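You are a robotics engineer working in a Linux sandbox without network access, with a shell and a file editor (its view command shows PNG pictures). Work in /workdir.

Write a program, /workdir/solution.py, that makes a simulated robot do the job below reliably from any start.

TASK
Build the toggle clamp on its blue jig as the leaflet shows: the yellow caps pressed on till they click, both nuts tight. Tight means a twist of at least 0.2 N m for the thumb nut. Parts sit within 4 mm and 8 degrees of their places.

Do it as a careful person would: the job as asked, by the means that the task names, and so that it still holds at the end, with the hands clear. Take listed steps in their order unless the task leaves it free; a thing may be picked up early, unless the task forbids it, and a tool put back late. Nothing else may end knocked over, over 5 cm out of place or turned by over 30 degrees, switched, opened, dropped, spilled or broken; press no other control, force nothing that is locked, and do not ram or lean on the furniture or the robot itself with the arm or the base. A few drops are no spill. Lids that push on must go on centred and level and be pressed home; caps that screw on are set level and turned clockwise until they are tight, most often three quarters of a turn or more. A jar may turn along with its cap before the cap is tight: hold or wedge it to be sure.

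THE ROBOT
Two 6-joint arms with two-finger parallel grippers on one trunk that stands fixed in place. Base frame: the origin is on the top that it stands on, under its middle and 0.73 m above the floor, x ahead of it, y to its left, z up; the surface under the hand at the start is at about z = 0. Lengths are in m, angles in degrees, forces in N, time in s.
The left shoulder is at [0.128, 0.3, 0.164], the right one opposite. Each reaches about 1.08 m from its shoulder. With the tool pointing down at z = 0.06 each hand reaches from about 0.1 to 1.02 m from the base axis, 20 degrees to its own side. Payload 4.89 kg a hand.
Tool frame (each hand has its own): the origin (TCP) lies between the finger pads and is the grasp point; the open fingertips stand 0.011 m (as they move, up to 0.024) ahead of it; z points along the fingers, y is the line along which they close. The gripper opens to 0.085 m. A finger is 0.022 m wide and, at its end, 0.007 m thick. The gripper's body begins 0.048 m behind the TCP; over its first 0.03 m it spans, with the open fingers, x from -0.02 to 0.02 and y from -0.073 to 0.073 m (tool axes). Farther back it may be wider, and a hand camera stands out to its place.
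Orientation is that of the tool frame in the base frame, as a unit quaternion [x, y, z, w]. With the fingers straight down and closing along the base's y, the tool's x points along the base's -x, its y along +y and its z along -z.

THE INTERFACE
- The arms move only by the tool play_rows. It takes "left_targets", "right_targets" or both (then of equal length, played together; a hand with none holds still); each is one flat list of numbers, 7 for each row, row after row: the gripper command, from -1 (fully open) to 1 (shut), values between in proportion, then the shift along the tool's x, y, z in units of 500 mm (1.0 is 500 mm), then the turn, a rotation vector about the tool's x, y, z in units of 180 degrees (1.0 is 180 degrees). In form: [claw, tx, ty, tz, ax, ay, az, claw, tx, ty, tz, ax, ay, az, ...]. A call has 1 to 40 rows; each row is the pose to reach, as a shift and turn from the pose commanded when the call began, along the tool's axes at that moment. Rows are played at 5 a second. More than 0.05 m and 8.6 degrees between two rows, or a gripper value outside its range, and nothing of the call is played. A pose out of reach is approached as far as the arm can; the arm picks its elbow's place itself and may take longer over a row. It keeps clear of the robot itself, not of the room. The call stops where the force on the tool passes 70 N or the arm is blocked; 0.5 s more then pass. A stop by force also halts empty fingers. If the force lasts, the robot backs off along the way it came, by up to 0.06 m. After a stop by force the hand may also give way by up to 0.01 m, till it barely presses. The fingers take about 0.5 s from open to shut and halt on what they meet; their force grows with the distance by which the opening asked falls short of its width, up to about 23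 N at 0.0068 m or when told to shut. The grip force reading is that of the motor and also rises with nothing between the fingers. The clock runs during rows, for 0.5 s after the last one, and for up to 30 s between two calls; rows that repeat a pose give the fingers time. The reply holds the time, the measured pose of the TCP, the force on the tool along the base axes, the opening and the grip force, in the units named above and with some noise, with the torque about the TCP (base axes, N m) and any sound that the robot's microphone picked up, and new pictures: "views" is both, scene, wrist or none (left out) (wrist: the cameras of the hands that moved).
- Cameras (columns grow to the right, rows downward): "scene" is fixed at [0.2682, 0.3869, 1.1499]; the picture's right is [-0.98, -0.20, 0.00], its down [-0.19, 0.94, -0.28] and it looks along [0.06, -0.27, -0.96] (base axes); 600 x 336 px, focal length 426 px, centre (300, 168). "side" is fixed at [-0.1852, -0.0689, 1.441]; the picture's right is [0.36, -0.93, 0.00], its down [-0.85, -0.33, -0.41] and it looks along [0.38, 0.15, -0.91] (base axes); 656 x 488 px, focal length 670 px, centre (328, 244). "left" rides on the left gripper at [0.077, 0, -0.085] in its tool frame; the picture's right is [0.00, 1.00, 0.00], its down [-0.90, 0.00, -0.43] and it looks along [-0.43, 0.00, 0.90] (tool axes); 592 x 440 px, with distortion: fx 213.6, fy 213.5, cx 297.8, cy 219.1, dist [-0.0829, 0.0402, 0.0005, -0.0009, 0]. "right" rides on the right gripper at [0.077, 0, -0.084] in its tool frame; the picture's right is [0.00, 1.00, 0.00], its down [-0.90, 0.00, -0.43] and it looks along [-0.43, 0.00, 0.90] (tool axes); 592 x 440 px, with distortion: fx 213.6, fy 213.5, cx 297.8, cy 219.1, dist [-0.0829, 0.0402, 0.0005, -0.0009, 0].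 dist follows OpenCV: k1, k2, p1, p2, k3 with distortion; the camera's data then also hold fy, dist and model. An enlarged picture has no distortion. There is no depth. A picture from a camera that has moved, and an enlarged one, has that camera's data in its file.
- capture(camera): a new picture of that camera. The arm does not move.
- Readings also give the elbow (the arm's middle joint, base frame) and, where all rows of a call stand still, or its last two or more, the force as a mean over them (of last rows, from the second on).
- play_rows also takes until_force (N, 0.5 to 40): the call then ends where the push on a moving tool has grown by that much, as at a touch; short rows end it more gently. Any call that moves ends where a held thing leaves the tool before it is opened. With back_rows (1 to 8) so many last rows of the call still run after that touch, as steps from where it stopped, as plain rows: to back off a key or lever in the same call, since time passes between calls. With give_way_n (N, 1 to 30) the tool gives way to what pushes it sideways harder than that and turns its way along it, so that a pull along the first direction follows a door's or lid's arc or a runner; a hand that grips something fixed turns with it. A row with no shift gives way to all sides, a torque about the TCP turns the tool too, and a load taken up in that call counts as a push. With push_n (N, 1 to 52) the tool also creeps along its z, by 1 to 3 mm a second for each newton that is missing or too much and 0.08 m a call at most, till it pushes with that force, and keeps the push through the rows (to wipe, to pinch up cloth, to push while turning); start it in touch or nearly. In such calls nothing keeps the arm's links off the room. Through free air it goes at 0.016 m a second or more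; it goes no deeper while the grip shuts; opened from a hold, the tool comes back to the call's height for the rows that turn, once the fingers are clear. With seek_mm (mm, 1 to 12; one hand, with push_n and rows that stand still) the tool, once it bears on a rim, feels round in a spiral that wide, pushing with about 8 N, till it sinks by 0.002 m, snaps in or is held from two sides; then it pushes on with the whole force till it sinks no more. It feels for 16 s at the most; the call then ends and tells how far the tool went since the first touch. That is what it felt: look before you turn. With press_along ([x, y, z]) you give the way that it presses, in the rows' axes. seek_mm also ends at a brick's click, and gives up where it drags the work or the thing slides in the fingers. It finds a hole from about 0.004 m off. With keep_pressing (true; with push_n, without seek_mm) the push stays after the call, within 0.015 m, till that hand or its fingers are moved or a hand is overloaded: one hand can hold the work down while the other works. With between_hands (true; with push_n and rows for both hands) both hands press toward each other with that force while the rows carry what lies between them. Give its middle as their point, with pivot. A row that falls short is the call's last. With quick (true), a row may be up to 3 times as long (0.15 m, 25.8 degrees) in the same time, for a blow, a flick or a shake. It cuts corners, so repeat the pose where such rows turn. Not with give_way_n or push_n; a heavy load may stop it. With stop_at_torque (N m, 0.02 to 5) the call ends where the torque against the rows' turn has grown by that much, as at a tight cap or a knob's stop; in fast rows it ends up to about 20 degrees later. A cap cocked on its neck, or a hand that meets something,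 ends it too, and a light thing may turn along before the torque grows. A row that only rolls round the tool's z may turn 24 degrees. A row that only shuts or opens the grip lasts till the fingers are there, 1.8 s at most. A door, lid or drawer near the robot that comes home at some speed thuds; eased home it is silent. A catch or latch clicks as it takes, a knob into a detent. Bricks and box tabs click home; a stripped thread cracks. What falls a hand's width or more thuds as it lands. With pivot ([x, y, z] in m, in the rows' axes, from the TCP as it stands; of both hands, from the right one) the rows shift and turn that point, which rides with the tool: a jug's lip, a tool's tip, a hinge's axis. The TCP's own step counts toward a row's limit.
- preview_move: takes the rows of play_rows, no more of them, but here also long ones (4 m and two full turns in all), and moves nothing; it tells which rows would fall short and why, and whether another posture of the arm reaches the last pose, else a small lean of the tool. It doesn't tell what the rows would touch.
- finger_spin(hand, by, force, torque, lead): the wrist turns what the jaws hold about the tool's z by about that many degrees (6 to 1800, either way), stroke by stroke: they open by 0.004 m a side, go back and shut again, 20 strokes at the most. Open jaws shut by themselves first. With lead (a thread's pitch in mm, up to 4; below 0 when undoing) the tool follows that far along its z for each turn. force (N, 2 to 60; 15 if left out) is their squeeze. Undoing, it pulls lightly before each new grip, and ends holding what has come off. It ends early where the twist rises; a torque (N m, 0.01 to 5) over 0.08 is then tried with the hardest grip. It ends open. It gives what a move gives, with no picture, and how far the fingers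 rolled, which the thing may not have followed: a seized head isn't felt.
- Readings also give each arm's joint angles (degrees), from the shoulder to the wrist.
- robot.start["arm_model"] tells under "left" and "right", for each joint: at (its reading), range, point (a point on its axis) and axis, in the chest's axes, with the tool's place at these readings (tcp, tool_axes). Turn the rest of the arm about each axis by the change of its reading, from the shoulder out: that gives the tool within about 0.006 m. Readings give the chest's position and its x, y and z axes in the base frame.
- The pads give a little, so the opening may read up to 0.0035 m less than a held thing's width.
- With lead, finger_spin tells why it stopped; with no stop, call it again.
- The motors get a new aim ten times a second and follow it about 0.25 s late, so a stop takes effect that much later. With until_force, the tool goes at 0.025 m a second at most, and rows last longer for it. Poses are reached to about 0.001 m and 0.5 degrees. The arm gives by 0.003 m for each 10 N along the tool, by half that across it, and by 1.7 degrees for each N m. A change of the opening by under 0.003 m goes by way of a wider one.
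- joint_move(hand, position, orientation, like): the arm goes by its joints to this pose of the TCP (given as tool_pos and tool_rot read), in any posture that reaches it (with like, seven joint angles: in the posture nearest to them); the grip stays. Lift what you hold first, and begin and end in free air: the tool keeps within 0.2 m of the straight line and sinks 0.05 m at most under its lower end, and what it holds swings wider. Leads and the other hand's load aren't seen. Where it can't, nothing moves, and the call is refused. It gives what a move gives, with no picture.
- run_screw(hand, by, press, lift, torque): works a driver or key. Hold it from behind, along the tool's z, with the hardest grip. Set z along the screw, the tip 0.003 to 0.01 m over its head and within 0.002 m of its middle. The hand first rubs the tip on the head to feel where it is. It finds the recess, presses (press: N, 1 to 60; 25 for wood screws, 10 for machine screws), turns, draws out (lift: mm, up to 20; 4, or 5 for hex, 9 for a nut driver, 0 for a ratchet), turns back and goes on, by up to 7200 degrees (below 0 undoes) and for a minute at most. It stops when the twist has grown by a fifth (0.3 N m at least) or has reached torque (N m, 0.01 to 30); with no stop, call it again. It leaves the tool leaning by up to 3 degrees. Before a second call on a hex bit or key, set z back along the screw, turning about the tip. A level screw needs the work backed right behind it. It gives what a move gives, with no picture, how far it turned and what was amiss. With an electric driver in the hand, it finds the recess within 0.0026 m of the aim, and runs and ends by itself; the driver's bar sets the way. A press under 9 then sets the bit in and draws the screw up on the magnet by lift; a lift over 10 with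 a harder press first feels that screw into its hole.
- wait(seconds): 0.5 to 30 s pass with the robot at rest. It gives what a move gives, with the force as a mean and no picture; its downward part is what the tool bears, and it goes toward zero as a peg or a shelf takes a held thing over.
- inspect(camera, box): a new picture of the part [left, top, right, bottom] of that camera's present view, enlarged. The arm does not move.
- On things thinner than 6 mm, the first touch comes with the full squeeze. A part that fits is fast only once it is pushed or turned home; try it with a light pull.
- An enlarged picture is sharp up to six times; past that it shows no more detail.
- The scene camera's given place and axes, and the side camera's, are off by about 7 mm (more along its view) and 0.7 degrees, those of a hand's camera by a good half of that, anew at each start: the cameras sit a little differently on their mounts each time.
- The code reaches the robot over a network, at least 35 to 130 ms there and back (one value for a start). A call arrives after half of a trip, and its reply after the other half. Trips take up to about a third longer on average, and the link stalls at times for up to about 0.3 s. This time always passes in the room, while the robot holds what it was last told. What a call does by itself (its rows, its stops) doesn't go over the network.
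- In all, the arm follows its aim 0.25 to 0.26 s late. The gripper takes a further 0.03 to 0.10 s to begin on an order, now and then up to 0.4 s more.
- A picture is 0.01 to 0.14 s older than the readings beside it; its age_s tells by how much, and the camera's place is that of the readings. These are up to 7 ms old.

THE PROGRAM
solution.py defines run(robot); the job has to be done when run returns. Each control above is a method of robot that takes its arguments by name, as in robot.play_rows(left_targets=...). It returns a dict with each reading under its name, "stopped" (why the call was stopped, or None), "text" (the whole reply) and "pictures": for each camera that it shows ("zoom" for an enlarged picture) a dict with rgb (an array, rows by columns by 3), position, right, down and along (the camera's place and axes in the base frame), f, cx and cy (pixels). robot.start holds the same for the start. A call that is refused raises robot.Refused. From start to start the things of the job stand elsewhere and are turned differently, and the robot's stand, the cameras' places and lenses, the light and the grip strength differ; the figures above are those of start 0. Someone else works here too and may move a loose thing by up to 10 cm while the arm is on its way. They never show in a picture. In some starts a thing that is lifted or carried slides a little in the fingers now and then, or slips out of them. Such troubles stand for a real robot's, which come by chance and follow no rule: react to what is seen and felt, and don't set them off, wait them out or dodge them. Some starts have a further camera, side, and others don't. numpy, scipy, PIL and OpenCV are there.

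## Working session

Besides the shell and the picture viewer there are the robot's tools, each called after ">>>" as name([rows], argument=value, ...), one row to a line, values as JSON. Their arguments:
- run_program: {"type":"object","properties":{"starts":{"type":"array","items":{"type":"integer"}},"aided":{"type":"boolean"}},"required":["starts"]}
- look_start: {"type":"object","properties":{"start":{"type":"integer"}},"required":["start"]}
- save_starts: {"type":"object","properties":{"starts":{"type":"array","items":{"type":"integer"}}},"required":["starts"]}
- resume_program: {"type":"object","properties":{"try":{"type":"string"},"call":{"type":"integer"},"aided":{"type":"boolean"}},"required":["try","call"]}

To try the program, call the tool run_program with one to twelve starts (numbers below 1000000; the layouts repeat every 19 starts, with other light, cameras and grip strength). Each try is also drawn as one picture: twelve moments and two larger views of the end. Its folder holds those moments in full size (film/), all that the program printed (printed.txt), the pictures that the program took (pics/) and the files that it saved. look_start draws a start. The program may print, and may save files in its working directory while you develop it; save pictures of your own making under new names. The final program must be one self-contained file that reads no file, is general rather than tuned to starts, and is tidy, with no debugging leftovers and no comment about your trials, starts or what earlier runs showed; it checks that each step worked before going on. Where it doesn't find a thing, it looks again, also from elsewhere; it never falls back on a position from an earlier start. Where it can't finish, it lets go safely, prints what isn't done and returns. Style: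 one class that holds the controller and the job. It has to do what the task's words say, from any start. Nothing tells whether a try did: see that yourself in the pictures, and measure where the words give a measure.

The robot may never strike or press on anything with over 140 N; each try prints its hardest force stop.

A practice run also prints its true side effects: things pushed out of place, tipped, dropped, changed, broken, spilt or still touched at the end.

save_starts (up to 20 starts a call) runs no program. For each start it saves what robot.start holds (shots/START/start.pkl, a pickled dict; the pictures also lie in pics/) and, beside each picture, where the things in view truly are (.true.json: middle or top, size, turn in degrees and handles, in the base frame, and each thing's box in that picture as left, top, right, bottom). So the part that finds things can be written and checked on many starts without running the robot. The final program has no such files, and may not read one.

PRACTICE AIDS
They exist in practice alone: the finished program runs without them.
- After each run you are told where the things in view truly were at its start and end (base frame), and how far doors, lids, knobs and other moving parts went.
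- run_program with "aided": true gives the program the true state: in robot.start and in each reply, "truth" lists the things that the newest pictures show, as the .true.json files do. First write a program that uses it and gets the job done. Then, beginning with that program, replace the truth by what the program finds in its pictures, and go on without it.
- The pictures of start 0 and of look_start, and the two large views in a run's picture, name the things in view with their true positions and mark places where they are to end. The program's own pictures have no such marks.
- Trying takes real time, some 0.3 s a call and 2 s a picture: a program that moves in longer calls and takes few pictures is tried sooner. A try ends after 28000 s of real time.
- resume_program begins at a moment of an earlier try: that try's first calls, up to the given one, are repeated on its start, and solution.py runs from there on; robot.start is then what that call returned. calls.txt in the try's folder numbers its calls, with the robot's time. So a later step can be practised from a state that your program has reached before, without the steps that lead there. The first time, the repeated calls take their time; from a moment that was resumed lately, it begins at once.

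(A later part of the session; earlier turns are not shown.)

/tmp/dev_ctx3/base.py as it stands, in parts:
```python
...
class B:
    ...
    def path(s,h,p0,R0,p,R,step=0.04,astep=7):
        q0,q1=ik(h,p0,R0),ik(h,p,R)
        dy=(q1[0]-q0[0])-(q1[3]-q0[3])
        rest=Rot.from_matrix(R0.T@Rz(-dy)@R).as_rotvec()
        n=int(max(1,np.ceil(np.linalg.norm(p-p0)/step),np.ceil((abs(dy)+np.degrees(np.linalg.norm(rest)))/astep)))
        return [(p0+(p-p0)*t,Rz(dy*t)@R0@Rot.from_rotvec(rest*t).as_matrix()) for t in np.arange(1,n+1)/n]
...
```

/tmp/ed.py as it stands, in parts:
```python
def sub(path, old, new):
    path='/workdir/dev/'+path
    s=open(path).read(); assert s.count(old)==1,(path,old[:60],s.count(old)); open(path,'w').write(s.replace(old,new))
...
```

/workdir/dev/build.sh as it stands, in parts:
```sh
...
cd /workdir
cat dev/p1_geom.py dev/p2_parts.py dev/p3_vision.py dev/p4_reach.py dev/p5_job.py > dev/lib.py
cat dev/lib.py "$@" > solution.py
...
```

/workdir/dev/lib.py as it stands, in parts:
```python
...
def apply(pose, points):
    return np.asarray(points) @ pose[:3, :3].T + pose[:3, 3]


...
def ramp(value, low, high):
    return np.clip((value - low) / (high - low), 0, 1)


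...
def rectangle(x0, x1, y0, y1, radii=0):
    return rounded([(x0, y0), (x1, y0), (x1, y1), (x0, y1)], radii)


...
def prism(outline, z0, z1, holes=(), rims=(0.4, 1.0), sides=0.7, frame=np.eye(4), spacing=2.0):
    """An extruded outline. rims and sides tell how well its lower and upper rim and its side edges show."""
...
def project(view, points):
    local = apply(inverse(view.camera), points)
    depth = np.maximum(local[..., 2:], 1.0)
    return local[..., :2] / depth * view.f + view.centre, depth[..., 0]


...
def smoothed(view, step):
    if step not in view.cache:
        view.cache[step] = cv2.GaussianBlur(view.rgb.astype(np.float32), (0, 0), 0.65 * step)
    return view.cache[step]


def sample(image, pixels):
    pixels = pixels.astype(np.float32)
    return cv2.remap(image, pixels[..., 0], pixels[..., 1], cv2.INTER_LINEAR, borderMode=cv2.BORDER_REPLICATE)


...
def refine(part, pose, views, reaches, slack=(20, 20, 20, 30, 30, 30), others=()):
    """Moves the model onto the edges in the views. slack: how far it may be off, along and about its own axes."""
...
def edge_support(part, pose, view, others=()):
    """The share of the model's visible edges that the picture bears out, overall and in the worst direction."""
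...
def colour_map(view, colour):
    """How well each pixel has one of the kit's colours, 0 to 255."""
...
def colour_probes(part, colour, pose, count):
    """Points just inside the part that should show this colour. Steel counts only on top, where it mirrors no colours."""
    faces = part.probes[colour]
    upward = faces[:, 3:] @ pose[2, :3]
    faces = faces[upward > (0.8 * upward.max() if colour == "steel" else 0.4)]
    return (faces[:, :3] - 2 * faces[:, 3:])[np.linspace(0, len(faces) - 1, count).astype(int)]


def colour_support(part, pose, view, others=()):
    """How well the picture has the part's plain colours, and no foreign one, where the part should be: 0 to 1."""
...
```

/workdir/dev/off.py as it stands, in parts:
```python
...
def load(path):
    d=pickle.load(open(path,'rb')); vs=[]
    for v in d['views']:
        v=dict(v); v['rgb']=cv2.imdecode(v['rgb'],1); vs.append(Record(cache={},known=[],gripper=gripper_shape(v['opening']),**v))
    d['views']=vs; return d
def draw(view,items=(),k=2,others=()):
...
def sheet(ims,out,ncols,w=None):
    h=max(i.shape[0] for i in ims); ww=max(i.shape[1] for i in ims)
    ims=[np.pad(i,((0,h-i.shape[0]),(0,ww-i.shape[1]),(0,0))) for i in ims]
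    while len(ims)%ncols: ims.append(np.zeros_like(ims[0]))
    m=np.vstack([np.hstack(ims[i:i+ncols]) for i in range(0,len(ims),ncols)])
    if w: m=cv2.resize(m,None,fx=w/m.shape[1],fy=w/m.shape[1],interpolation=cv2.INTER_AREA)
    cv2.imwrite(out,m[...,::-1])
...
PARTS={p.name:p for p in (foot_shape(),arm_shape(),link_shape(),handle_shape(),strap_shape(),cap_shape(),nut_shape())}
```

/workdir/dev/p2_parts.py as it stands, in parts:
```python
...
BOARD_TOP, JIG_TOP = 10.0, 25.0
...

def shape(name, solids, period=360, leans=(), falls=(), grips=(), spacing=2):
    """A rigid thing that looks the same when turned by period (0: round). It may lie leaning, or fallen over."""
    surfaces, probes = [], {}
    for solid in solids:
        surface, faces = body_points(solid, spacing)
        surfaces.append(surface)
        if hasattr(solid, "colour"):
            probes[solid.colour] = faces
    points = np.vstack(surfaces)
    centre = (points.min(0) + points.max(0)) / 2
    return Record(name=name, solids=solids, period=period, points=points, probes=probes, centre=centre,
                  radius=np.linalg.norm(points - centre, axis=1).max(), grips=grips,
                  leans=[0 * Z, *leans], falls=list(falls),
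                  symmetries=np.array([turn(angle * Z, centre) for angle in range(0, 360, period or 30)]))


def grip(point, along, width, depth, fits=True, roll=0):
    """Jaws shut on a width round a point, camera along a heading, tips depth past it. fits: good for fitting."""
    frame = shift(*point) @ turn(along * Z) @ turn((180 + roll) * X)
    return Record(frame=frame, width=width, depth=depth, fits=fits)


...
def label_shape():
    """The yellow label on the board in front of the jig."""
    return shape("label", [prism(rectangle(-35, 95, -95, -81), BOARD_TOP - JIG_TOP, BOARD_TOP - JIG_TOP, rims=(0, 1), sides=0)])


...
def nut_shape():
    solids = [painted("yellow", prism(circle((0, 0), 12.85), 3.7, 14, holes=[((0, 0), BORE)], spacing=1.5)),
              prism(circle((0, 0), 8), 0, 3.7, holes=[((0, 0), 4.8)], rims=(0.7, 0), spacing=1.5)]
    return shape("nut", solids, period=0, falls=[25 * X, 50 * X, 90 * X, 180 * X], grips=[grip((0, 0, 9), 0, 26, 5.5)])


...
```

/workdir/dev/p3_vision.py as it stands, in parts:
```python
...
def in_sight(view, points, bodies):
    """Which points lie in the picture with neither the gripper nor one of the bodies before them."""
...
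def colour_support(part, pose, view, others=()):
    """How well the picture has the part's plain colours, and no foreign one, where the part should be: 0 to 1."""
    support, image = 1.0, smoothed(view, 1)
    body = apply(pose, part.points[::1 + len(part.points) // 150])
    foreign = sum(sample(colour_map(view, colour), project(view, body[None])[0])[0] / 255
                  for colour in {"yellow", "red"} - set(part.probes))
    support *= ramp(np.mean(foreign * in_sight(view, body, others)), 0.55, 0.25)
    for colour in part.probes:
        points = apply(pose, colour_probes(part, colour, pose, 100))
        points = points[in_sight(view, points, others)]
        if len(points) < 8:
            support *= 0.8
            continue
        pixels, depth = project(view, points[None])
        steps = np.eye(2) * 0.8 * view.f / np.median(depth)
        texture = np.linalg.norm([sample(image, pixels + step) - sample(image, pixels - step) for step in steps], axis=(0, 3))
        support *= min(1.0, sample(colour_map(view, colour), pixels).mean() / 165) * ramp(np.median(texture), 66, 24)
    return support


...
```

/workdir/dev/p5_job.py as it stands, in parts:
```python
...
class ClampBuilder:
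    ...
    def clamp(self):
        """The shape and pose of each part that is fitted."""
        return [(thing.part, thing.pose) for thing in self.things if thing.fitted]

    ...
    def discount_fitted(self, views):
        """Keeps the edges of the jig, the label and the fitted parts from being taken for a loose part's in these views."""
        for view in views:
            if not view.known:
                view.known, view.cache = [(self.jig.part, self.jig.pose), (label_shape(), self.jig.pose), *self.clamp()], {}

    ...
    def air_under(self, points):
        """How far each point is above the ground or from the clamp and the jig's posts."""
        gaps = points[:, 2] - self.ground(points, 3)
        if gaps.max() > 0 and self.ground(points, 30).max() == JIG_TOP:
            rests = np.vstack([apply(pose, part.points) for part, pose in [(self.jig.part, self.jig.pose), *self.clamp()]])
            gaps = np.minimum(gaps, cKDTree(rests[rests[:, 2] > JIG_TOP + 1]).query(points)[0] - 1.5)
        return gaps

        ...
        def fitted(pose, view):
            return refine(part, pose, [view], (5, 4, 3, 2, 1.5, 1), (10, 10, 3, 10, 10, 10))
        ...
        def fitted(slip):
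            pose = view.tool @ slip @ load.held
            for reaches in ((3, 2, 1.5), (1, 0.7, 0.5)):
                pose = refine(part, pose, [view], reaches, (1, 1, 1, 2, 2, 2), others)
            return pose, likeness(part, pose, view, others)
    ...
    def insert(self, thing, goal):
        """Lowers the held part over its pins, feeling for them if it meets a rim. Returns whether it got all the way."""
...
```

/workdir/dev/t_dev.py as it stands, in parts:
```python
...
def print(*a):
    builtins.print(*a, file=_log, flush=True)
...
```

```bash
cd /workdir; cat dev/t_dev.py dev/t_full.py dev/t_drop.py dev/v.py; dev/lg2 021 22 "== left nut" | head -80
```

```text
import pickle, time, builtins, os
np.set_printoptions(suppress=True, precision=2, linewidth=200)
_log = open('log.txt', 'w')
def print(*a):
    builtins.print(*a, file=_log, flush=True)
def pstr(part, pose):
    return 'None' if pose is None else f"{apply(pose, part.centre).round(1)} y{heading(pose[:3, 0]):.1f} t{angle_between(pose[:3, 2], Z):.1f}"
class Dev(ClampBuilder):
    def __init__(self, robot):
        super().__init__(robot); self.log = []; self.n = 0; self.states = {}; self.trace = False
    def look(self, point, radius):
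        import sys
        v = super().look(point, radius); v.opening = round(self.width()); v.hand = self.hand
        f = sys._getframe(1); f = f.f_back if f.f_code.co_name == 'look_from' else f
        v.tag = f.f_code.co_name; v.call = self.n; v.index = len(self.log); v.fits = []
        v.state = {t.name: t.pose for t in self.named.values()}; v.held = self.load and (self.load.thing.name, self.load.held)
        for old in self.log[-40:-12]: old.cache.clear()
        self.log.append(v); return v
    def call(self, control, **k):
        r = super().call(control, **k); self.n += 1; m = re.search(r'\(row.*?degrees', r.get('text', '')); self.why = control[:4] + (m[0] if m else '')
        if m and control == 'play_rows': print(f'   [{self.n}] SHORT', m[0])
        if 'seek_mm' in k: print(f'   [{self.n}] SEEK', r['text'][-300:].split('head pan')[-1].replace('\n', ' | '))
        if r.get('stopped') and "row's line" not in r['stopped'] and 'torque asked' not in r['stopped']: print(f'   [{self.n}] STOP', control, r['stopped'][:110])
        if self.trace: print('      ', r.get('stopped'), r.get(self.hand + '_ft_torque'), r.get(self.hand + '_contact_force'), round(heading(-self.tool()[:3, 0]), 1), self.width())
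        for line in r.get('text', '').split('\n'):
            if 'sound' in line or 'heard' in line: print(f'   [{self.n}] SOUND', line)
        return r
    def travel(self, goal, onward=()):
        n = self.n; had = self.load; ok = super().travel(goal, onward)
        if not ok and self.n > n and self.load is had: print(f'   [{self.n}] travel failed', self.hand, goal[:3, 3], round(heading(-goal[:3, 0])), self.tool()[:3, 3], self.why)
        return ok
    def best_fit(self, thing, poses, views):
        p, s = super().best_fit(thing, poses, views); views[-1].fits.append((thing.name, p))
        print(f'   [{self.n}] fit v{views[-1].index} {views[-1].tag}', thing.name, len(poses), pstr(thing.part, p), f'{s:.2f}', np.array([likeness(thing.part, p, v, self.clamp()) for v in views]), p[2, :3])
        return p, s
    def take_stock(self, views):
        super().take_stock(views)
        print('stock', '; '.join(f'{t.name} {pstr(t.part, t.pose)}' for t in self.things if not t.fitted))
    def grasp(self, thing, plan):
        ok = super().grasp(thing, plan)
        print(f'   [{self.n}] grasp', thing.name, self.hand, f'fits {plan.fits} cost {plan.cost:.1f} yaw {heading(-plan.pick[:3, 0]):.0f} lean {angle_between(plan.pick[:3, 2], -Z):.0f} w {self.width():.1f}', ok)
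        return ok
    def check_load(self):
        h = self.load.held; ok = super().check_load(); v = self.log[-1]; part = self.load.thing.part
        v.fits.append((self.load.thing.name, v.tool @ self.load.held))
        print(f'   [{self.n}] load v{v.index}', ok, f'{likeness(part, v.tool @ self.load.held, v, self.bodies()):.2f}', apply(self.load.held, part.centre) - apply(h, part.centre), rotation_vector(self.load.held @ inverse(h)), f'w {self.width():.1f}')
        return ok
    def let_go(self, thing):
        seat = self.seat(thing); n = len(self.log); ok = super().let_go(thing); part = thing.part
        p = refine(part, seat, self.log[n:], (3, 2, 1.5, 1, 0.7, 0.5), (3, 3, 3, 3, 3, 3), self.bodies(thing))
        for v in self.log[n:]: v.fits.append((thing.name, p))
        print(f'   [{self.n}] verified v{n}+{len(self.log) - n - 1}', thing.name, ok, f'apart {apart(part, p, seat):.1f}', np.array([likeness(part, p, v, self.bodies(thing)) for v in self.log[n:]]), (thing.pose - seat)[:3, 3]); return ok
    def insert(self, thing, goal):
        n = self.n; ok = super().insert(thing, goal)
        print(f'   [{self.n}] insert', thing.name, ok, 'calls', self.n - n, (self.tool() - goal)[:3, 3], self.reading[self.hand + '_contact_force']); return ok
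    def spin(self, degrees):
        ok = super().spin(degrees)
        print(f'   [{self.n}] spin', degrees, ok, self.reading.get('fingers rolled'), self.tool()[:3, 3], f'w {self.width():.1f}'); return ok
    def wring(self):
        self.trace = True; ok = super().wring(); self.trace = False; print(f'   [{self.n}] wring', ok); return ok
    def screw_on(self, thing):
        seat = self.seat(thing); ok = super().screw_on(thing)
        print(f'   [{self.n}] screwed', thing.name, ok, thing.pose is not None and (thing.pose - seat)[:3, 3]); return ok
    def lose_load(self):
        t = self.load.thing; super().lose_load(); print(f'   [{self.n}] LOST', t.name, self.tool()[:3, 3], pstr(t.part, t.pose))
    def put_down(self):
        t = self.load.thing; super().put_down(); print(f'   [{self.n}] PUT DOWN', t.name, pstr(t.part, t.pose))
    def fits_as_held(self, goal, around):
        ok = super().fits_as_held(goal, around)
        if not ok: print('   NOT AS HELD', apply(self.load.held, self.load.thing.part.centre), angle_between(goal[:3, 2], -Z))
        return ok
    def plan(self, thing):
        p = super().plan(thing)
        if p is None: print('   NO PLAN', thing.name, pstr(thing.part, thing.pose))
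        return p
    def snapshot(self):
        self.states[self.n] = dict(aim=dict(self.aim), jaws=dict(self.jaws), mount=dict(self.mount), hand=self.hand, things={t.name: (t.pose, t.fitted) for t in self.named.values()})
    def restore(self, st):
        self.aim, self.jaws, self.mount, self.hand = st['aim'], st['jaws'], st['mount'], st['hand']
        for n, (p, f) in st['things'].items(): self.named[n].pose, self.named[n].fitted = p, f
    def build(self, thing):
        self.snapshot(); print(f'[{self.n}] t={self.reading["clock"]} real={time.time() - T0:.0f} == {thing.name}'); super().build(thing)
    def dump(self):
        keys = 'f centre nominal camera tool opening hand tag call index fits state held'.split()
        pickle.dump(dict(views=[dict(rgb=cv2.imencode('.png', v.rgb)[1], **{k: getattr(v, k) for k in keys}) for v in self.log], jig=self.jig.pose, states=self.states,
            start={'arm_model': self.robot.start['arm_model'], 'chest position': self.robot.start['chest position'], 'pictures': {h: {k: self.robot.start['pictures'][h][k] for k in ('f', 'cx', 'cy')} for h in SIDES}}), open('views.pkl', 'wb'))
T0 = time.time()
def run(robot):
    b = Dev(robot)
    try: b.run()
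    except Exception:
        import traceback; print(traceback.format_exc()); raise
    finally: b.snapshot(); print('end', b.n, b.reading['clock'], round(time.time() - T0), 'cpu', round(time.process_time())); b.dump()
class Dropper(Dev):
    DROPS = dict(foot=1, arm=1, link=1, handle=1, cap=1, strap=2, nut=2)
    def __init__(self, robot):
        super().__init__(robot); self.drops = {}; self.truth = {}
        self.rng = np.random.default_rng(int(1e4 * abs(sum(robot.start['right_tool_pos']))) + SEED)
    def call(self, control, **k):
        r = super().call(control, **k)
        if control == 'inspect' and 'truth' in r:
            T = r['truth']; self.truth = T['things'] if isinstance(T, dict) else T
        return r
    def look(self, point, radius):
        v = super().look(point, radius); v.tag = sys._getframe(2 if sys._getframe(1).f_code.co_name == 'look_from' else 1).f_code.co_name
        v.state['truth'] = [(t['name'], t.get('centre'), t.get('yaw'), t.get('tilt')) for t in self.truth]
        v.state['fitted'] = [t.name for t in self.things if t.fitted]
        if v.tag in ('locate', 'examine') and self.drops.get(self.now.name):
            print('      truth', [(np.round(1000 * np.array(c)).tolist(), y, tl) for n, c, y, tl in v.state['truth'] if n.split()[-1] == self.now.part.name])
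        return v
    def build(self, thing):
        self.now = thing
        try: super().build(thing)
        except RuntimeError as e:
            print('FAILED', e)
            if thing.part.name not in ('cap', 'nut'): raise
    def search(self, thing, views):
        p = super().search(thing, views)
        if len(views) == 1: print(f'   [{self.n}] search v{views[0].index}', thing.name, pstr(thing.part, p))
        return p
    def fit(self, thing):
        if self.drops.get(thing.name, 0) < self.DROPS[thing.part.name]:
            poses = next(self.routes(shift(z=thing.rise + 7) @ self.load.place), None)
            if poses is None: return super().fit(thing)
            self.drops[thing.name] = self.drops.get(thing.name, 0) + 1
            far = [i for i, p in enumerate(poses) if length((p - poses[-1])[:2, 3]) > self.reach]
            k = max(1, (far[-1] if far else 1) - 1)
            if k > 10: self.play(poses[:k - 8]); poses = poses[k - 8:]; k = 8
            if not self.load: return False
            batch = poses[:k + 3]; rows = self.rows(batch); key = self.hand + '_targets'
            for i in range(k, len(batch)): rows[key][7 * i] = -1.0
            r = self.call('play_rows', **rows); self.aim[self.hand] = self.tool() if r['stopped'] else batch[-1]
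            print(f'   [{self.n}] DROP', thing.name, batch[min(k, len(batch) - 1)][:3, 3]); self.lose_load(); return False
        if thing.part.name == 'nut':
            self.put_down(); print('   nut recovered'); return True
        return super().fit(thing)
    @property
    def reach(self):
        return self.R.setdefault((self.now.name, self.drops[self.now.name]), self.rng.uniform(10, 190))
    R = {}
import sys
SEED = 0
def run(robot):
    b = Dropper(robot)
    try: b.run()
    except Exception:
        import traceback; print(traceback.format_exc()); raise
    finally: b.snapshot(); print('end', b.n, b.reading['clock'], round(time.time() - T0), 'cpu', round(time.process_time())); b.dump()
# usage: v.py run idx,idx,... [ncols] [overlay 0/1]
from off import *
d=load(f'/workdir/runs/{sys.argv[1]}/views.pkl'); idx=[int(i) for i in sys.argv[2].split(',')]
nc=int(sys.argv[3]) if len(sys.argv)>3 else 3; ov=int(sys.argv[4]) if len(sys.argv)>4 else 1
ims=[]
for i in idx:
    v=d['views'][i]; im=draw(v,[(PARTS[n.split()[-1]],p) for n,p in v.fits[-1:] if p is not None and ov],k=1)
    cv2.putText(im,f'{i} {v.tag}',(5,18),0,0.6,(255,0,0),2); ims.append(im)
sheet(ims,'/workdir/tmp/v.png',nc,w=min(1500,592*nc))
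[466] t=968.7 real=1555 == left nut
 [476] grasp left nut left fits True cost 1.6 yaw 4 lean 0 w 25.3 True
 [477] DROP left nut [245.84 -22.91 109. ]
 truth [([271, -53, 32], 11, 180), ([233, -333, 17], -104, 0)]
 [480] fit v90 examine left nut 13 [284.8 17.7 75.6] y-168.8 t41.2 0.11 [0.11] [0.3 0.59 0.75]
 [483] search v91 left nut [175. -30.3 25.1] y79.1 t106.8
 [486] fit v92 examine left nut 13 [175.7 12.9 15.1] y-6.1 t5.3 0.29 [0.31] [-0.04 -0.08 1. ]
stock left nut [232.9 -333.3 16.3] y0.6 t0.7; right nut [272.6 -47. 56.2] y0.5 t14.8
 [523] grasp left nut left fits True cost 1.8 yaw 63 lean 1 w 25.6 True
 [525] DROP left nut [273.59 -35.51 108.89]
 truth [([271, -53, 32], 11, 180), ([279, -102, 32], 109, 180)]
 [529] fit v101 examine left nut 13 [212.7 59.2 55.3] y179.6 t28 0.45 [0.45] [-0.45 -0.14 0.88]
 [533] fit v102 examine left nut 25 [179.5 65.5 21.9] y-65.9 t60.2 0.17 [0.09 0.26] [0.19 0.85 0.5 ]
 [536] search v103 left nut [270.8 -51.8 30.4] y0.4 t0.8
 NO PLAN left nut [270.8 -51.8 30.4] y0.4 t0.8
 [539] fit v104 examine left nut 13 [270.9 -50.1 31.7] y-103.4 t25 0.60 [0.64] [-0.4 -0.13 0.91]
 [542] fit v105 examine left nut 25 [271.2 -52.7 31.9] y-1.2 t179.2 0.62 [0.6 0.65] [0. 0.01 -1. ]
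 NO PLAN left nut [271.2 -52.7 31.9] y-1.2 t179.2
 [545] search v106 left nut [280.6 -102.9 34.1] y1.4 t17.8
 [548] fit v107 examine left nut 13 [281.7 -100.9 31. ] y48 t22.9 0.64 [0.7] [0.38 -0.08 0.92]
 [551] fit v108 examine left nut 25 [279.6 -102.4 31.9] y30.4 t179.8 0.66 [0.68 0.65] [-0. -0. -1.]
 [555] fit v109 pick left nut 1 [279.7 -102.4 32.1] y32.4 t179.6 0.53 [0.64 0.65 0.3 ] [0.01 -0. -1. ]
 [558] search v110 left nut [279.5 -101.4 31.7] y1.4 t11.5
 [561] fit v111 examine left nut 13 [272.7 -51.7 31.6] y-175.6 t22.5 0.68 [0.72] [-0.33 -0.19 0.92]
 [564] fit v112 examine left nut 25 [271.4 -52.4 31.7] y5.3 t174.8 0.53 [0.49 0.65] [0.06 -0.07 -1. ]
 NO PLAN left nut [271.4 -52.4 31.7] y5.3 t174.8
 [567] search v113 left nut [279.9 -102.6 32.5] y3.1 t4.5
 [571] fit v114 examine left nut 13 [280. -102.2 32.5] y32.8 t179.5 0.67 [0.67] [0.01 0. -1. ]
 [575] fit v115 examine left nut 25 [279.9 -102.4 32.2] y29.7 t179.7 0.68 [0.67 0.7 ] [-0. 0. -1.]
 [578] fit v116 pick left nut 1 [279.9 -102.4 32. ] y21.7 t179.4 0.54 [0.67 0.65 0.29] [0.01 0. -1. ]
 [581] search v117 left nut [180.6 14. 17.7] y-0.2 t8.4
 [584] fit v118 examine left nut 13 [180.3 15.4 25.1] y-10.3 t65 0.33 [0.34] [0.87 0.24 0.42]
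 [588] fit v119 examine left nut 25 [178.8 -23.8 21.6] y-125 t68 0.29 [0.1 0.53] [-0.82 0.44 0.38]
stock left nut [272.5 -46.7 58.5] y43.9 t17.4; right nut [279.6 -102.4 32.4] y3 t4.2
 [613] fit v126 examine left nut 13 [269.4 -52.9 32.2] y124 t20.5 0.61 [0.63] [0.15 0.32 0.94]
 [617] fit v127 examine left nut 25 [270.3 -52.1 40.3] y-75.4 t160 0.44 [0.27 0.61] [0.3 -0.16 -0.94]
 [620] fit v128 pick left nut 1 [270.2 -52.2 39.9] y-98.6 t162.3 0.41 [0.26 0.58 0.4 ] [0.2 -0.23 -0.95]
 [624] fit v129 pick left nut 1 [270.4 -52.2 39.6] y-94.9 t162.4 0.36 [0.58 0.4 0.11] [0.21 -0.22 -0.95]
 [627] search v130 left nut [184. 40.8 23.1] y-118.2 t69.5
 [630] fit v131 examine left nut 13 [172.1 62.3 21.7] y89.6 t89.1 0.55 [0.56] [0.06 1. 0.02]
 [633] fit v132 examine left nut 25 [183.4 35.1 20.7] y-17.6 t39.9 0.23 [0.08 0.38] [0.61 0.18 0.77]
stock left nut [176.6 -28.1 24.2] y76.5 t110.2; right nut [279.9 -100.3 31.6] y1 t1.4
 [661] fit v139 examine left nut 13 [175. 20.3 17.3] y-108.6 t67.7 0.21 [0.26] [-0.58 0.72 0.38]
stock left nut [173.6 68. 25.4] y83.7 t100.8; right nut [177.1 15.7 21.3] y110.1 t164.9
 [690] fit v146 examine left nut 13 [167.5 33.7 14.2] y-61 t42.5 0.14 [0.18] [-0.42 -0.53 0.74]
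stock left nut [279.5 -30.7 67.5] y-0.8 t20.6; right nut [280.7 -102.8 32.6] y0.5 t3.4
 [713] fit v153 examine left nut 13 [271.5 -51.5 31.8] y-145.1 t11.5 0.73 [0.75] [-0.14 -0.14 0.98]
 [716] fit v154 pick left nut 1 [271.6 -51.8 30.7] y-139.7 t177.4 0.48 [0.66 0.44] [-0.04 0.01 -1. ]
 NO PLAN left nut [271.6 -51.8 30.7] y-139.7 t177.4
FAILED the left nut could not be fitted
[716] t=1739.7 real=2750 == right nut
 [720] fit v155 examine right nut 1 [279.8 -102.3 32.1] y-5.7 t179.4 0.68 [0.68] [0.01 0. -1. ]
 [723] fit v156 pick right nut 1 [279.7 -102.2 31.8] y171.7 t179.4 0.68 [0.67 0.69] [-0.01 -0.01 -1. ]
 [726] fit v157 pick right nut 1 [279.7 -102.3 32. ] y170.5 t179.7 0.65 [0.68 0.64 0.63] [-0. -0. -1.]
 [730] grasp right nut left fits False cost 74.3 yaw -39 lean 30 w 24.2 True
 [733] load v158 True 0.59 [-1.01 -0.31 2.88] [0.12 5.5 -0.02] w 24.2
 [739] PUT DOWN right nut [263.4 -200.1 17. ] y-89.9 t0
 [743] fit v159 examine right nut 13 [266.2 -205.1 24.1] y-81 t88 0.70 [0.71] [0.59 0.8 0.03]
 [747] fit v160 pick right nut 1 [266. -204. 24.5] y-82.3 t91.6 0.39 [0.4 0.46] [0.6 -0.8 -0.03]
 [750] fit v161 pick right nut 1 [266.1 -204. 24. ] y-82.7 t90.1 0.33 [0.45 0.41 0.19] [0.43 -0.9 -0. ]
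 [753] search v162 right nut [263.6 -203.9 17.7] y1.7 t7.7
 [756] fit v163 examine right nut 13 [261. -204. 24.4] y174.8 t57.4 0.39 [0.4] [0.81 0.24 0.54]
 [759] fit v164 examine right nut 25 [264.6 -206.7 20.5] y-118 t163.6 0.31 [0.29 0.34] [0.27 -0.07 -0.96]
stock left nut [273.1 -45.1 64.7] y-128.7 t166.1; right nut [176.9 -27.8 25.7] y77.5 t110.2
 [787] fit v171 examine right nut 13 [173.9 -28.1 21.6] y-91 t94.4 0.42 [0.43] [0.32 0.94 -0.08]
 [791] fit v172 examine right nut 25 [173.3 -26.3 20.5] y-91.3 t91.3 0.20 [0.45 0.05] [0.62 0.78 -0.02]
stock left nut [177.8 44.2 17.2] y0.8 t5; right nut [177.4 23.1 17. ] y-0.7 t0.8
 NO PLAN right nut [177.4 23.1 17. ] y-0.7 t0.8
 [815] fit v179 examine right nut 13 [180.7 -9.6 21.7] y-102.3 t52.7 0.32 [0.32] [0.1 0.79 0.61]
 [818] fit v180 examine right nut 25 [180.5 -9.7 18.8] y-99.3 t50.1 0.16 [0.36 0.1 ] [0.06 0.77 0.64]
stock left nut [279.1 -30.2 67.8] y-0.1 t20.7; right nut [266. -203.1 24.1] y78.7 t95.6
 [843] fit v187 examine right nut 13 [264.5 -203.7 24. ] y87 t101.7 0.49 [0.49] [0.36 0.91 -0.2 ]
 [846] fit v188 examine right nut 25 [266.6 -203.9 22.4] y96.1 t90.4 0.39 [0. 0.8] [0.33 -0.94 -0.01]
FAILED the right nut was not found
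Not done: left nut, right nut.
end 848 2132.9 3370 cpu 1317
```

```bash
cd /workdir/dev; cat off.py; OMP_NUM_THREADS=1 python3 v.py 021_start22 108,109,116,157,159,160,161,187,188 3 0
```

```text
import sys; sys.path.insert(0,'/workdir/dev')
from lib import *
import pickle, glob, json, time
np.set_printoptions(suppress=True,precision=2,linewidth=220)
def load(path):
    d=pickle.load(open(path,'rb')); vs=[]
    for v in d['views']:
        v=dict(v); v['rgb']=cv2.imdecode(v['rgb'],1); vs.append(Record(cache={},known=[],gripper=gripper_shape(v['opening']),**v))
    d['views']=vs; return d
def draw(view,items=(),k=2,others=()):
    im=cv2.resize(view.rgb,None,fx=k,fy=k,interpolation=cv2.INTER_CUBIC)
    cols=[(255,0,255),(0,255,0),(0,255,255),(255,128,0),(255,0,0)]
    for i,(part,pose) in enumerate(items):
        e=visible_edges(view,part,pose,others)[0]
        if len(e)==0: continue
        for p in project(view,apply(pose,e[:,:3]))[0]:
            q=(p+0.5)*k-0.5
            cv2.circle(im,(int(round(q[0]*16)),int(round(q[1]*16))),12,cols[i%5],-1,cv2.LINE_AA,4)
    return im
def sheet(ims,out,ncols,w=None):
    h=max(i.shape[0] for i in ims); ww=max(i.shape[1] for i in ims)
    ims=[np.pad(i,((0,h-i.shape[0]),(0,ww-i.shape[1]),(0,0))) for i in ims]
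    while len(ims)%ncols: ims.append(np.zeros_like(ims[0]))
    m=np.vstack([np.hstack(ims[i:i+ncols]) for i in range(0,len(ims),ncols)])
    if w: m=cv2.resize(m,None,fx=w/m.shape[1],fy=w/m.shape[1],interpolation=cv2.INTER_AREA)
    cv2.imwrite(out,m[...,::-1])
def truth(s):
    seen={}
    for f in glob.glob(f'/workdir/shots/{s%19}/pics/*.true.json'):
        for t in json.load(open(f))['things']: seen[(t['name'],tuple(t['centre']))]=t
    return [(n.split()[-1],1000*np.array(c),t['yaw'],t['tilt']) for (n,c),t in seen.items()]
PARTS={p.name:p for p in (foot_shape(),arm_shape(),link_shape(),handle_shape(),strap_shape(),cap_shape(),nut_shape())}
```

View /workdir/tmp/v.png

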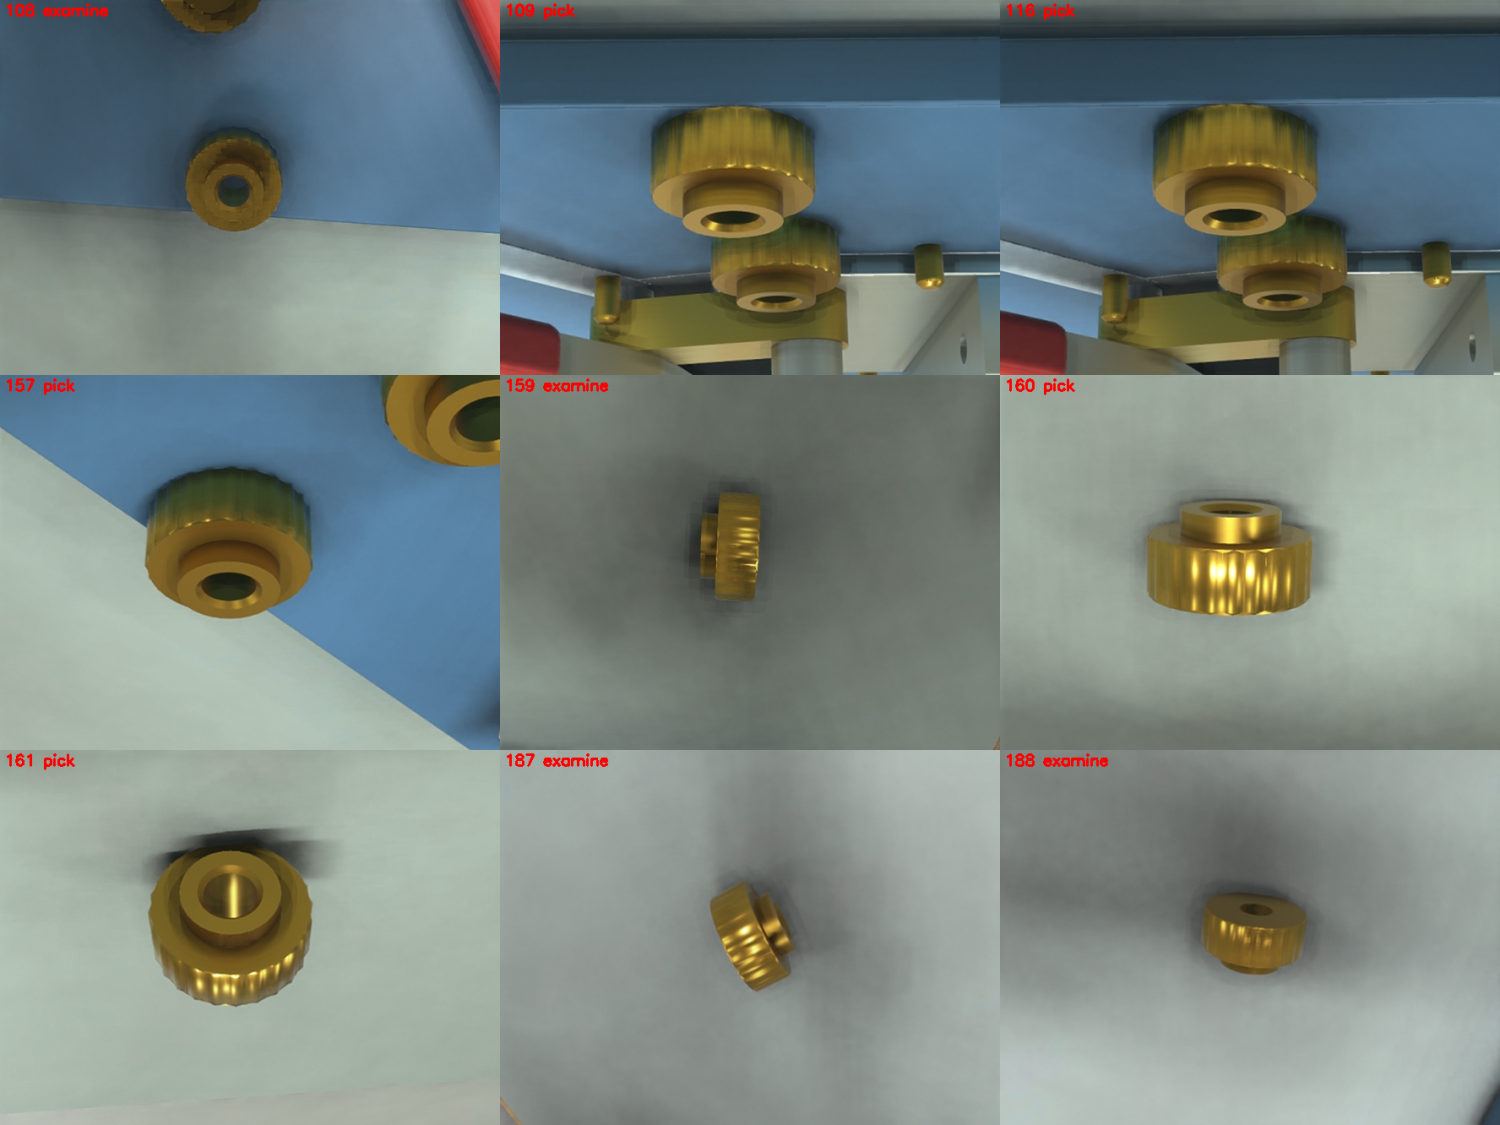

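```bash
cd /workdir/dev; cat > o_nut.py <<'E'
from off import *
nut=PARTS['nut']
ims=[]
for run,idx in (('021_start22',[108,109,116,157,159,160,161,187,188]),('021_start23',[91,94,97]),('021_start26',[87,88,95])):
    d=load(f'/workdir/runs/{run}/views.pkl')
    for i in idx:
        v=d['views'][i]; p=v.fits[-1][1]
        q=refine(nut,p,[v],(2,1.5,1,.7,.5),(3,3,3,5,5,5))
        pts=apply(p,colour_probes(nut,'yellow',p,100)); pix,depth=project(v,pts[None]); image=smoothed(v,1)
        steps=np.eye(2)*0.8*v.f/np.median(depth)
        tex=np.linalg.norm([sample(image,pix+s)-sample(image,pix-s) for s in steps],axis=(0,3))
        print(run,i,v.tag,'edge %.2f col %.2f'%(edge_support(nut,p,v),colour_support(nut,p,v)),'alone %.2f'%edge_support(nut,q,v),'yellow %.0f tex %.0f'%(sample(colour_map(v,'yellow'),pix).mean(),np.median(tex)), (apply(q,nut.centre)-apply(p,nut.centre)))
        im=draw(v,[(nut,p)],k=2); c=(project(v,apply(p,nut.centre))[0]*2).astype(int); r=int(22*2*v.f/np.median(depth))
        im=np.pad(im,((r,r),(r,r),(0,0)))[c[1]:c[1]+2*r,c[0]:c[0]+2*r]; im=cv2.resize(im,(375,375)); cv2.putText(im,f'{i}',(5,18),0,0.6,(255,0,0),2); ims.append(im)
sheet(ims,'/workdir/tmp/v.png',4)
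E
OMP_NUM_THREADS=1 python3 o_nut.py
```

```text
021_start22 108 examine edge 0.65 col 1.00 alone 0.65 yellow 255 tex 13 [ 0.   -0.12 -0.36]
021_start22 109 pick edge 0.80 col 0.38 alone 0.82 yellow 255 tex 50 [ 0.1   0.42 -0.1 ]
021_start22 116 pick edge 0.81 col 0.36 alone 0.83 yellow 255 tex 51 [-0.06  0.08  0.01]
021_start22 157 pick edge 0.65 col 0.97 alone 0.74 yellow 253 tex 25 [-1.29  0.6   0.88]
021_start22 159 examine edge 0.75 col 0.95 alone 0.74 yellow 255 tex 26 [ 0.01 -0.03  0.08]
021_start22 160 pick edge 0.58 col 0.80 alone 0.58 yellow 255 tex 33 [-0.01  0.15  0.89]
021_start22 161 pick edge 0.47 col 0.42 alone 0.56 yellow 255 tex 49 [2.59 0.41 0.79]
021_start22 187 examine edge 0.49 col 0.99 alone 0.49 yellow 255 tex 25 [0.14 0.27 0.71]
021_start22 188 examine edge 0.80 col 1.00 alone 0.82 yellow 255 tex 24 [ 0.4   0.15 -1.17]
021_start23 91 pick edge 0.49 col 0.73 alone 0.49 yellow 245 tex 35 [-0.19  0.15  0.01]
021_start23 94 pick edge 0.51 col 0.62 alone 0.51 yellow 250 tex 40 [-0.05  0.18  0.16]
021_start23 97 pick edge 0.48 col 0.24 alone 0.49 yellow 245 tex 56 [0.06 0.02 0.06]
021_start26 87 examine edge 0.59 col 0.73 alone 0.58 yellow 255 tex 35 [-0.   -0.13  0.52]
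021_start26 88 examine edge 0.56 col 0.65 alone 0.57 yellow 255 tex 39 [0.18 0.15 0.1 ]
021_start26 95 pick edge 0.63 col 0.31 alone 0.64 yellow 51 tex 5 [-0.08  0.4  -1.34]
```

View /workdir/tmp/v.png

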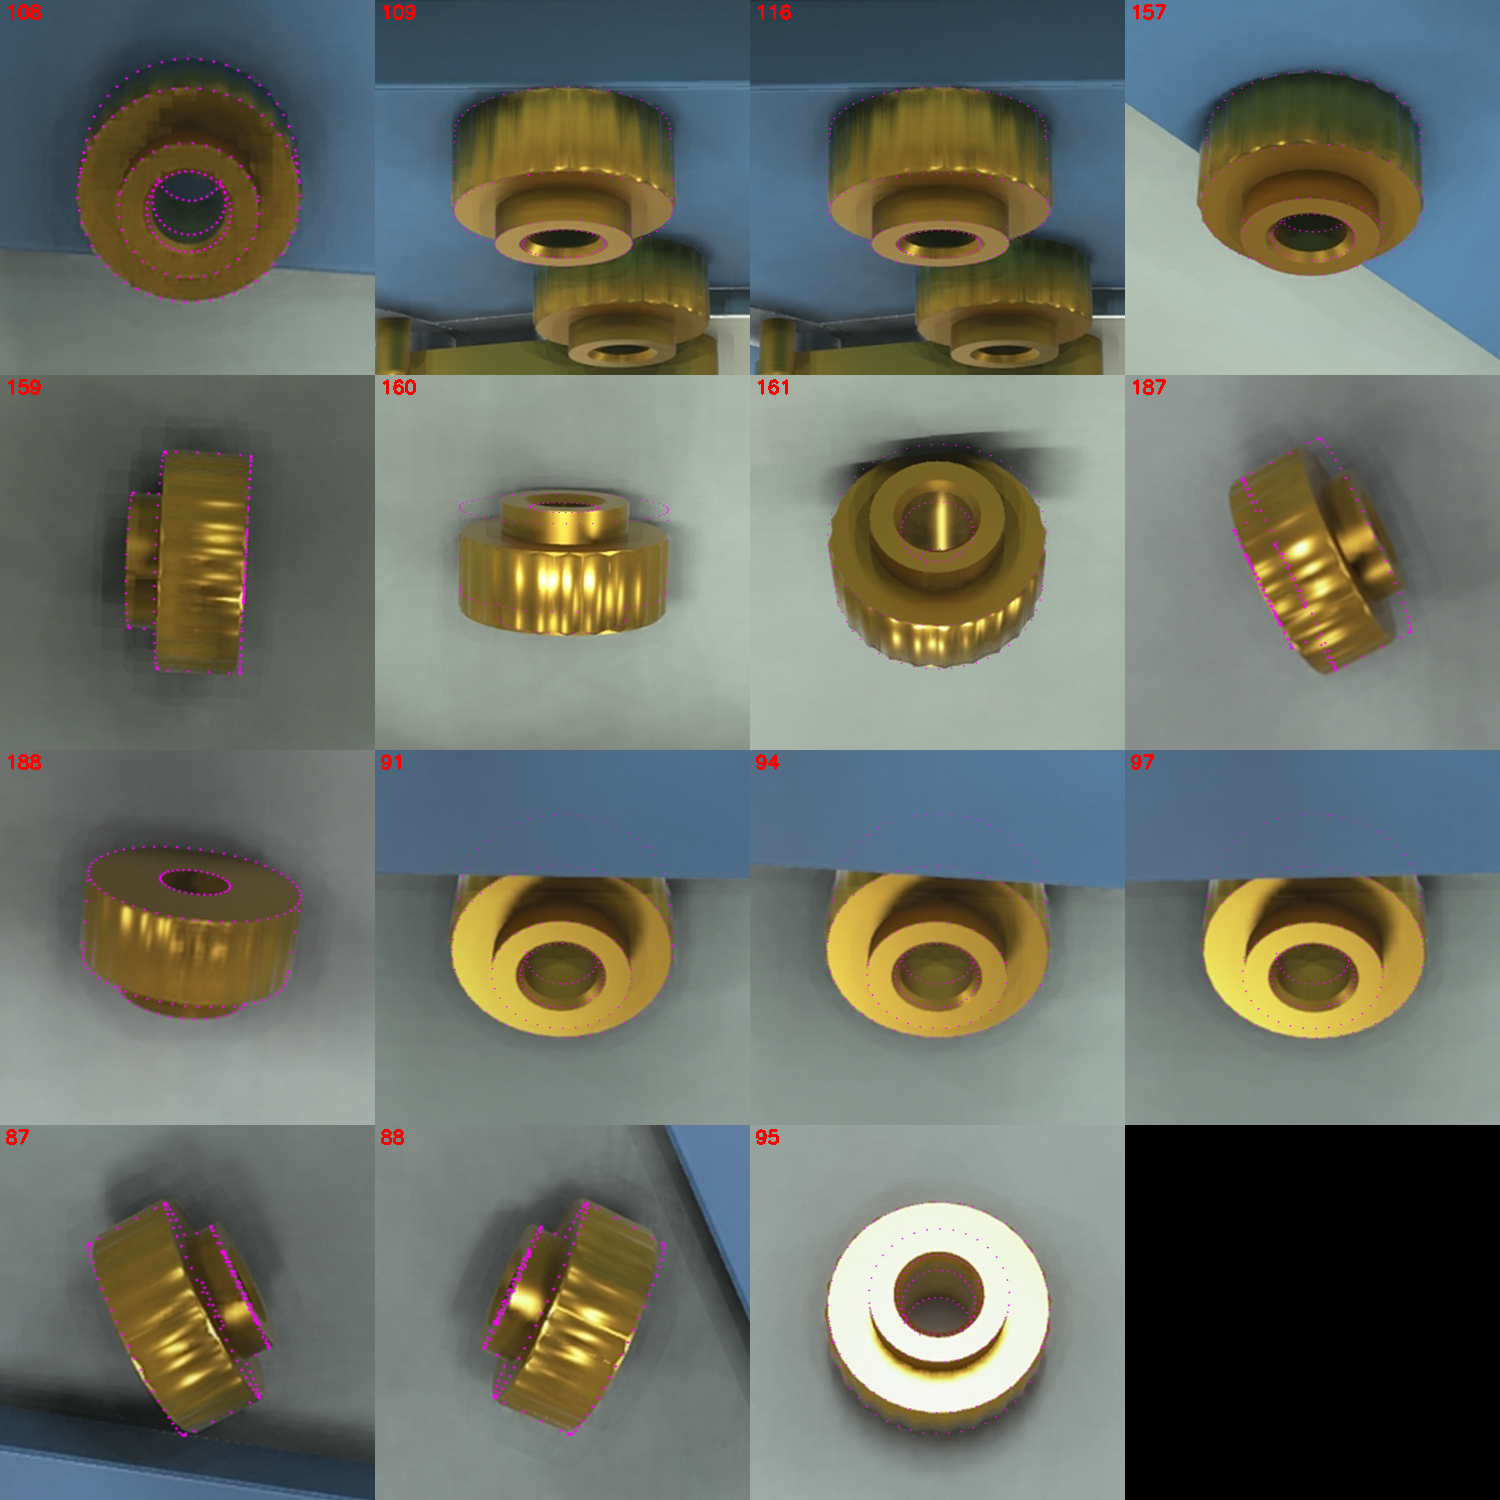

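```bash
cd /workdir/dev; cat ed.py; mkdir -p ../tmp/bak5; cp p?_*.py ../tmp/bak5/; cat > /tmp/e.py <<'E'
import sys; sys.path.insert(0,'/workdir/dev')
from ed import *
sub('p2_parts.py','''def shape(name, solids, period=360, leans=(), falls=(), grips=(), spacing=2):
    """A rigid thing that looks the same when turned by period (0: round). It may lie leaning, or fallen over."""''',
'''def shape(name, solids, period=360, leans=(), falls=(), grips=(), grain=24, spacing=2):
    """A rigid thing that looks the same when turned by period (0: round). It may lie leaning, or fallen over.

    grain is the contrast that its surface may show.
    """''')
sub('p2_parts.py','''grips=grips,
                  leans''','''grips=grips, grain=grain,
                  leans''')
sub('p2_parts.py','''    """The yellow label on the board in front of the jig."""
    return shape("label", [prism(rectangle(-35, 95, -95, -81), BOARD_TOP - JIG_TOP, BOARD_TOP - JIG_TOP, rims=(0, 1), sides=0)])''',
'''    """The yellow label on the board in front of the jig, hatched so that its print counts among its edges."""
    level = BOARD_TOP - JIG_TOP
    return shape("label", [prism(rectangle(-35, 95, -88 - half, -88 + half), level, level, rims=(0, 1), sides=0)
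                           for half in np.linspace(0.6, 7, 6)])''')
sub('p2_parts.py','''falls=[25 * X, 50 * X, 90 * X, 180 * X], grips=[grip((0, 0, 9), 0, 26, 5.5)])''',
'''falls=[25 * X, 50 * X, 90 * X, 180 * X], grain=55,
                 grips=[grip((0, 0, 9), 0, 26, 5.5), grip((0, 0, 1.8), 0, 16, 1.2, fits=False, roll=180)])''')
sub('p3_vision.py','''        points = points[in_sight(view, points, others)]
        if len(points) < 8:''','''        glare = sample(image, project(view, points[None])[0])[0].min(1) > 210
        points = points[in_sight(view, points, others) & ~(glare & (colour == "yellow"))]
        if len(points) < 8:''')
sub('p3_vision.py','''        support *= min(1.0, sample(colour_map(view, colour), pixels).mean() / 165) * ramp(np.median(texture), 66, 24)''',
'''        support *= min(1.0, sample(colour_map(view, colour), pixels).mean() / 165) * ramp(np.median(texture) - part.grain, 42, 0)''')
sub('p5_job.py','''        """The shape and pose of each part that is fitted."""
        return [(thing.part, thing.pose) for thing in self.things if thing.fitted]''','''        """The shape and pose of the jig and of each part that is fitted."""
        return [(thing.part, thing.pose) for thing in self.named.values() if thing.fitted]''')
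sub('p5_job.py','''[(self.jig.part, self.jig.pose), (label_shape(), self.jig.pose), *self.clamp()], {}''','''[(label_shape(), self.jig.pose), *self.clamp()], {}''')
sub('p5_job.py','''for part, pose in [(self.jig.part, self.jig.pose), *self.clamp()]])''','''for part, pose in self.clamp()])''')
E
python3 /tmp/e.py && ./build.sh dev/t_dev.py dev/t_full.py; cat o_refit.py; cat o_bench.py; python3 - <<'E'
import sys; sys.path.insert(0,'/workdir/dev')
from off import *
d=load('/workdir/runs/021_start26/views.pkl'); v=d['views'][95]
p=v.fits[-1][1]; nut=PARTS['nut']
pts=apply(p,colour_probes(nut,'yellow',p,100)); print(np.percentile(sample(smoothed(v,1),project(v,pts[None])[0])[0],[10,50,90],axis=0))
E
```

```text
def sub(path, old, new):
    path='/workdir/dev/'+path
    s=open(path).read(); assert s.count(old)==1,(path,old[:60],s.count(old)); open(path,'w').write(s.replace(old,new))
def between(path, start, end, new):
    path='/workdir/dev/'+path
    s=open(path).read(); a=s.index(start); b=s.index(end,a+1) if end else len(s); open(path,'w').write(s[:a]+new+s[b:])
# o_refit.py RUN name idx,idx : what examine would fit in these views
from off import *
run,name=sys.argv[1:3]; d=load(f'../runs/{run}/views.pkl'); s=int(run.split('start')[1].split('_')[0])%19
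b=ClampBuilder(Record(start=pickle.load(open(f'../shots/{s}/start.pkl','rb')))); b.jig.pose=d['jig']; t=b.named[name]; part=t.part; ims=[]
for i in map(int,sys.argv[3].split(',')):
    v=d['views'][i]; t0=time.time(); sg=b.sightings(part,v,part.leans+part.falls,1.5); t1=time.time()
    p,k=b.best_fit(t,sg,[v]) if sg else (np.eye(4),0)
    print(i,len(sg),[round(angle_between(q[:3,2],Z)) for q in sg],apply(p,part.centre),f'tilt {angle_between(p[:3,2],Z):.0f} axis {heading(p[:3,2]):.0f} k {k:.2f} edge {edge_support(part,p,v):.2f} col {colour_support(part,p,v):.2f} misfit {b.misfit(part,p):.1f}',f'{t1-t0:.1f}+{time.time()-t1:.1f}s')
    c=project(v,apply(p,part.centre))[0].astype(int).clip(0,(591,439)); im=np.pad(draw(v,[(part,p)],k=1),((150,150),(150,150),(0,0))); ims.append(im[c[1]:c[1]+300,c[0]:c[0]+300].copy())
sheet(ims,'../tmp/a.png',5)
from off import *
import resource, multiprocessing as mp
cv2.setNumThreads(1)
def one(s):
    d=load(f'../tmp/survey{s}.pkl' if isinstance(s,int) else f'../runs/{s}/views.pkl'); n=s if isinstance(s,int) else int(s.split('start')[1])
    b=ClampBuilder(Record(start=pickle.load(open(f'../shots/{n%19}/start.pkl','rb')))); b.jig.pose=d['jig']
    views=[v for v in d['views'] if v.tag=='survey'][:6]; d=None
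    t0=time.time(); b.take_stock(views); out=f'{s}: {time.time()-t0:.0f}s {resource.getrusage(0).ru_maxrss//1000}MB'; T=truth(n); sc=[]
    for t in b.things:
        if t.pose is None: out+=f' [{t.name} MISSING]'; continue
        c=apply(t.pose,t.part.centre); tr=min((x for x in T if x[0]==t.part.name),key=lambda x:length(x[1]-c))
        e=length(tr[1]-c); dy=abs((heading(t.pose[:3,0])-tr[2]+t.part.period/2)%t.part.period-t.part.period/2) if t.part.period else 0; tl=angle_between(t.pose[:3,2],Z)
        C=[c for v in views for f in (0,1) for c in v.cache.get((t.part.name,f),[])]; k=max(c[1] for c in C if c[0] is t.pose); sc.append(k)
        F=[c[1] for c in C if min(length(x[1]-apply(c[0],t.part.centre)) for x in T if x[0] in PARTS)>40]
        if F and max(F)>k-0.15: out+=f' ({t.name} {k:.2f} false {max(F):.2f})'
        if e>6 or (dy>8 and tr[3]<45) or abs(tl-tr[3])>10: out+=f' [{t.name} e{e:.0f} yaw{dy:.0f} tilt{tl:.0f}/{tr[3]} k{k:.2f}'+(f' at {c.round()}]' if e>30 else ']')
    pickle.dump(({t.name:t.pose for t in b.things},b.jig.pose),open(f'../tmp/stock{s}.pkl','wb'))
    return out+f' min {min(sc):.2f}'
if __name__=='__main__':
    L=[int(a) if a.isdigit() else a for a in sys.argv[1:]] or list(range(19))
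    with mp.Pool(2,maxtasksperchild=1) as p:
        for o in p.imap(one,L): print(o,flush=True)
[[210.16 182.75  78.98]
 [242.02 247.43 229.96]
 [243.62 247.99 236.03]]
```

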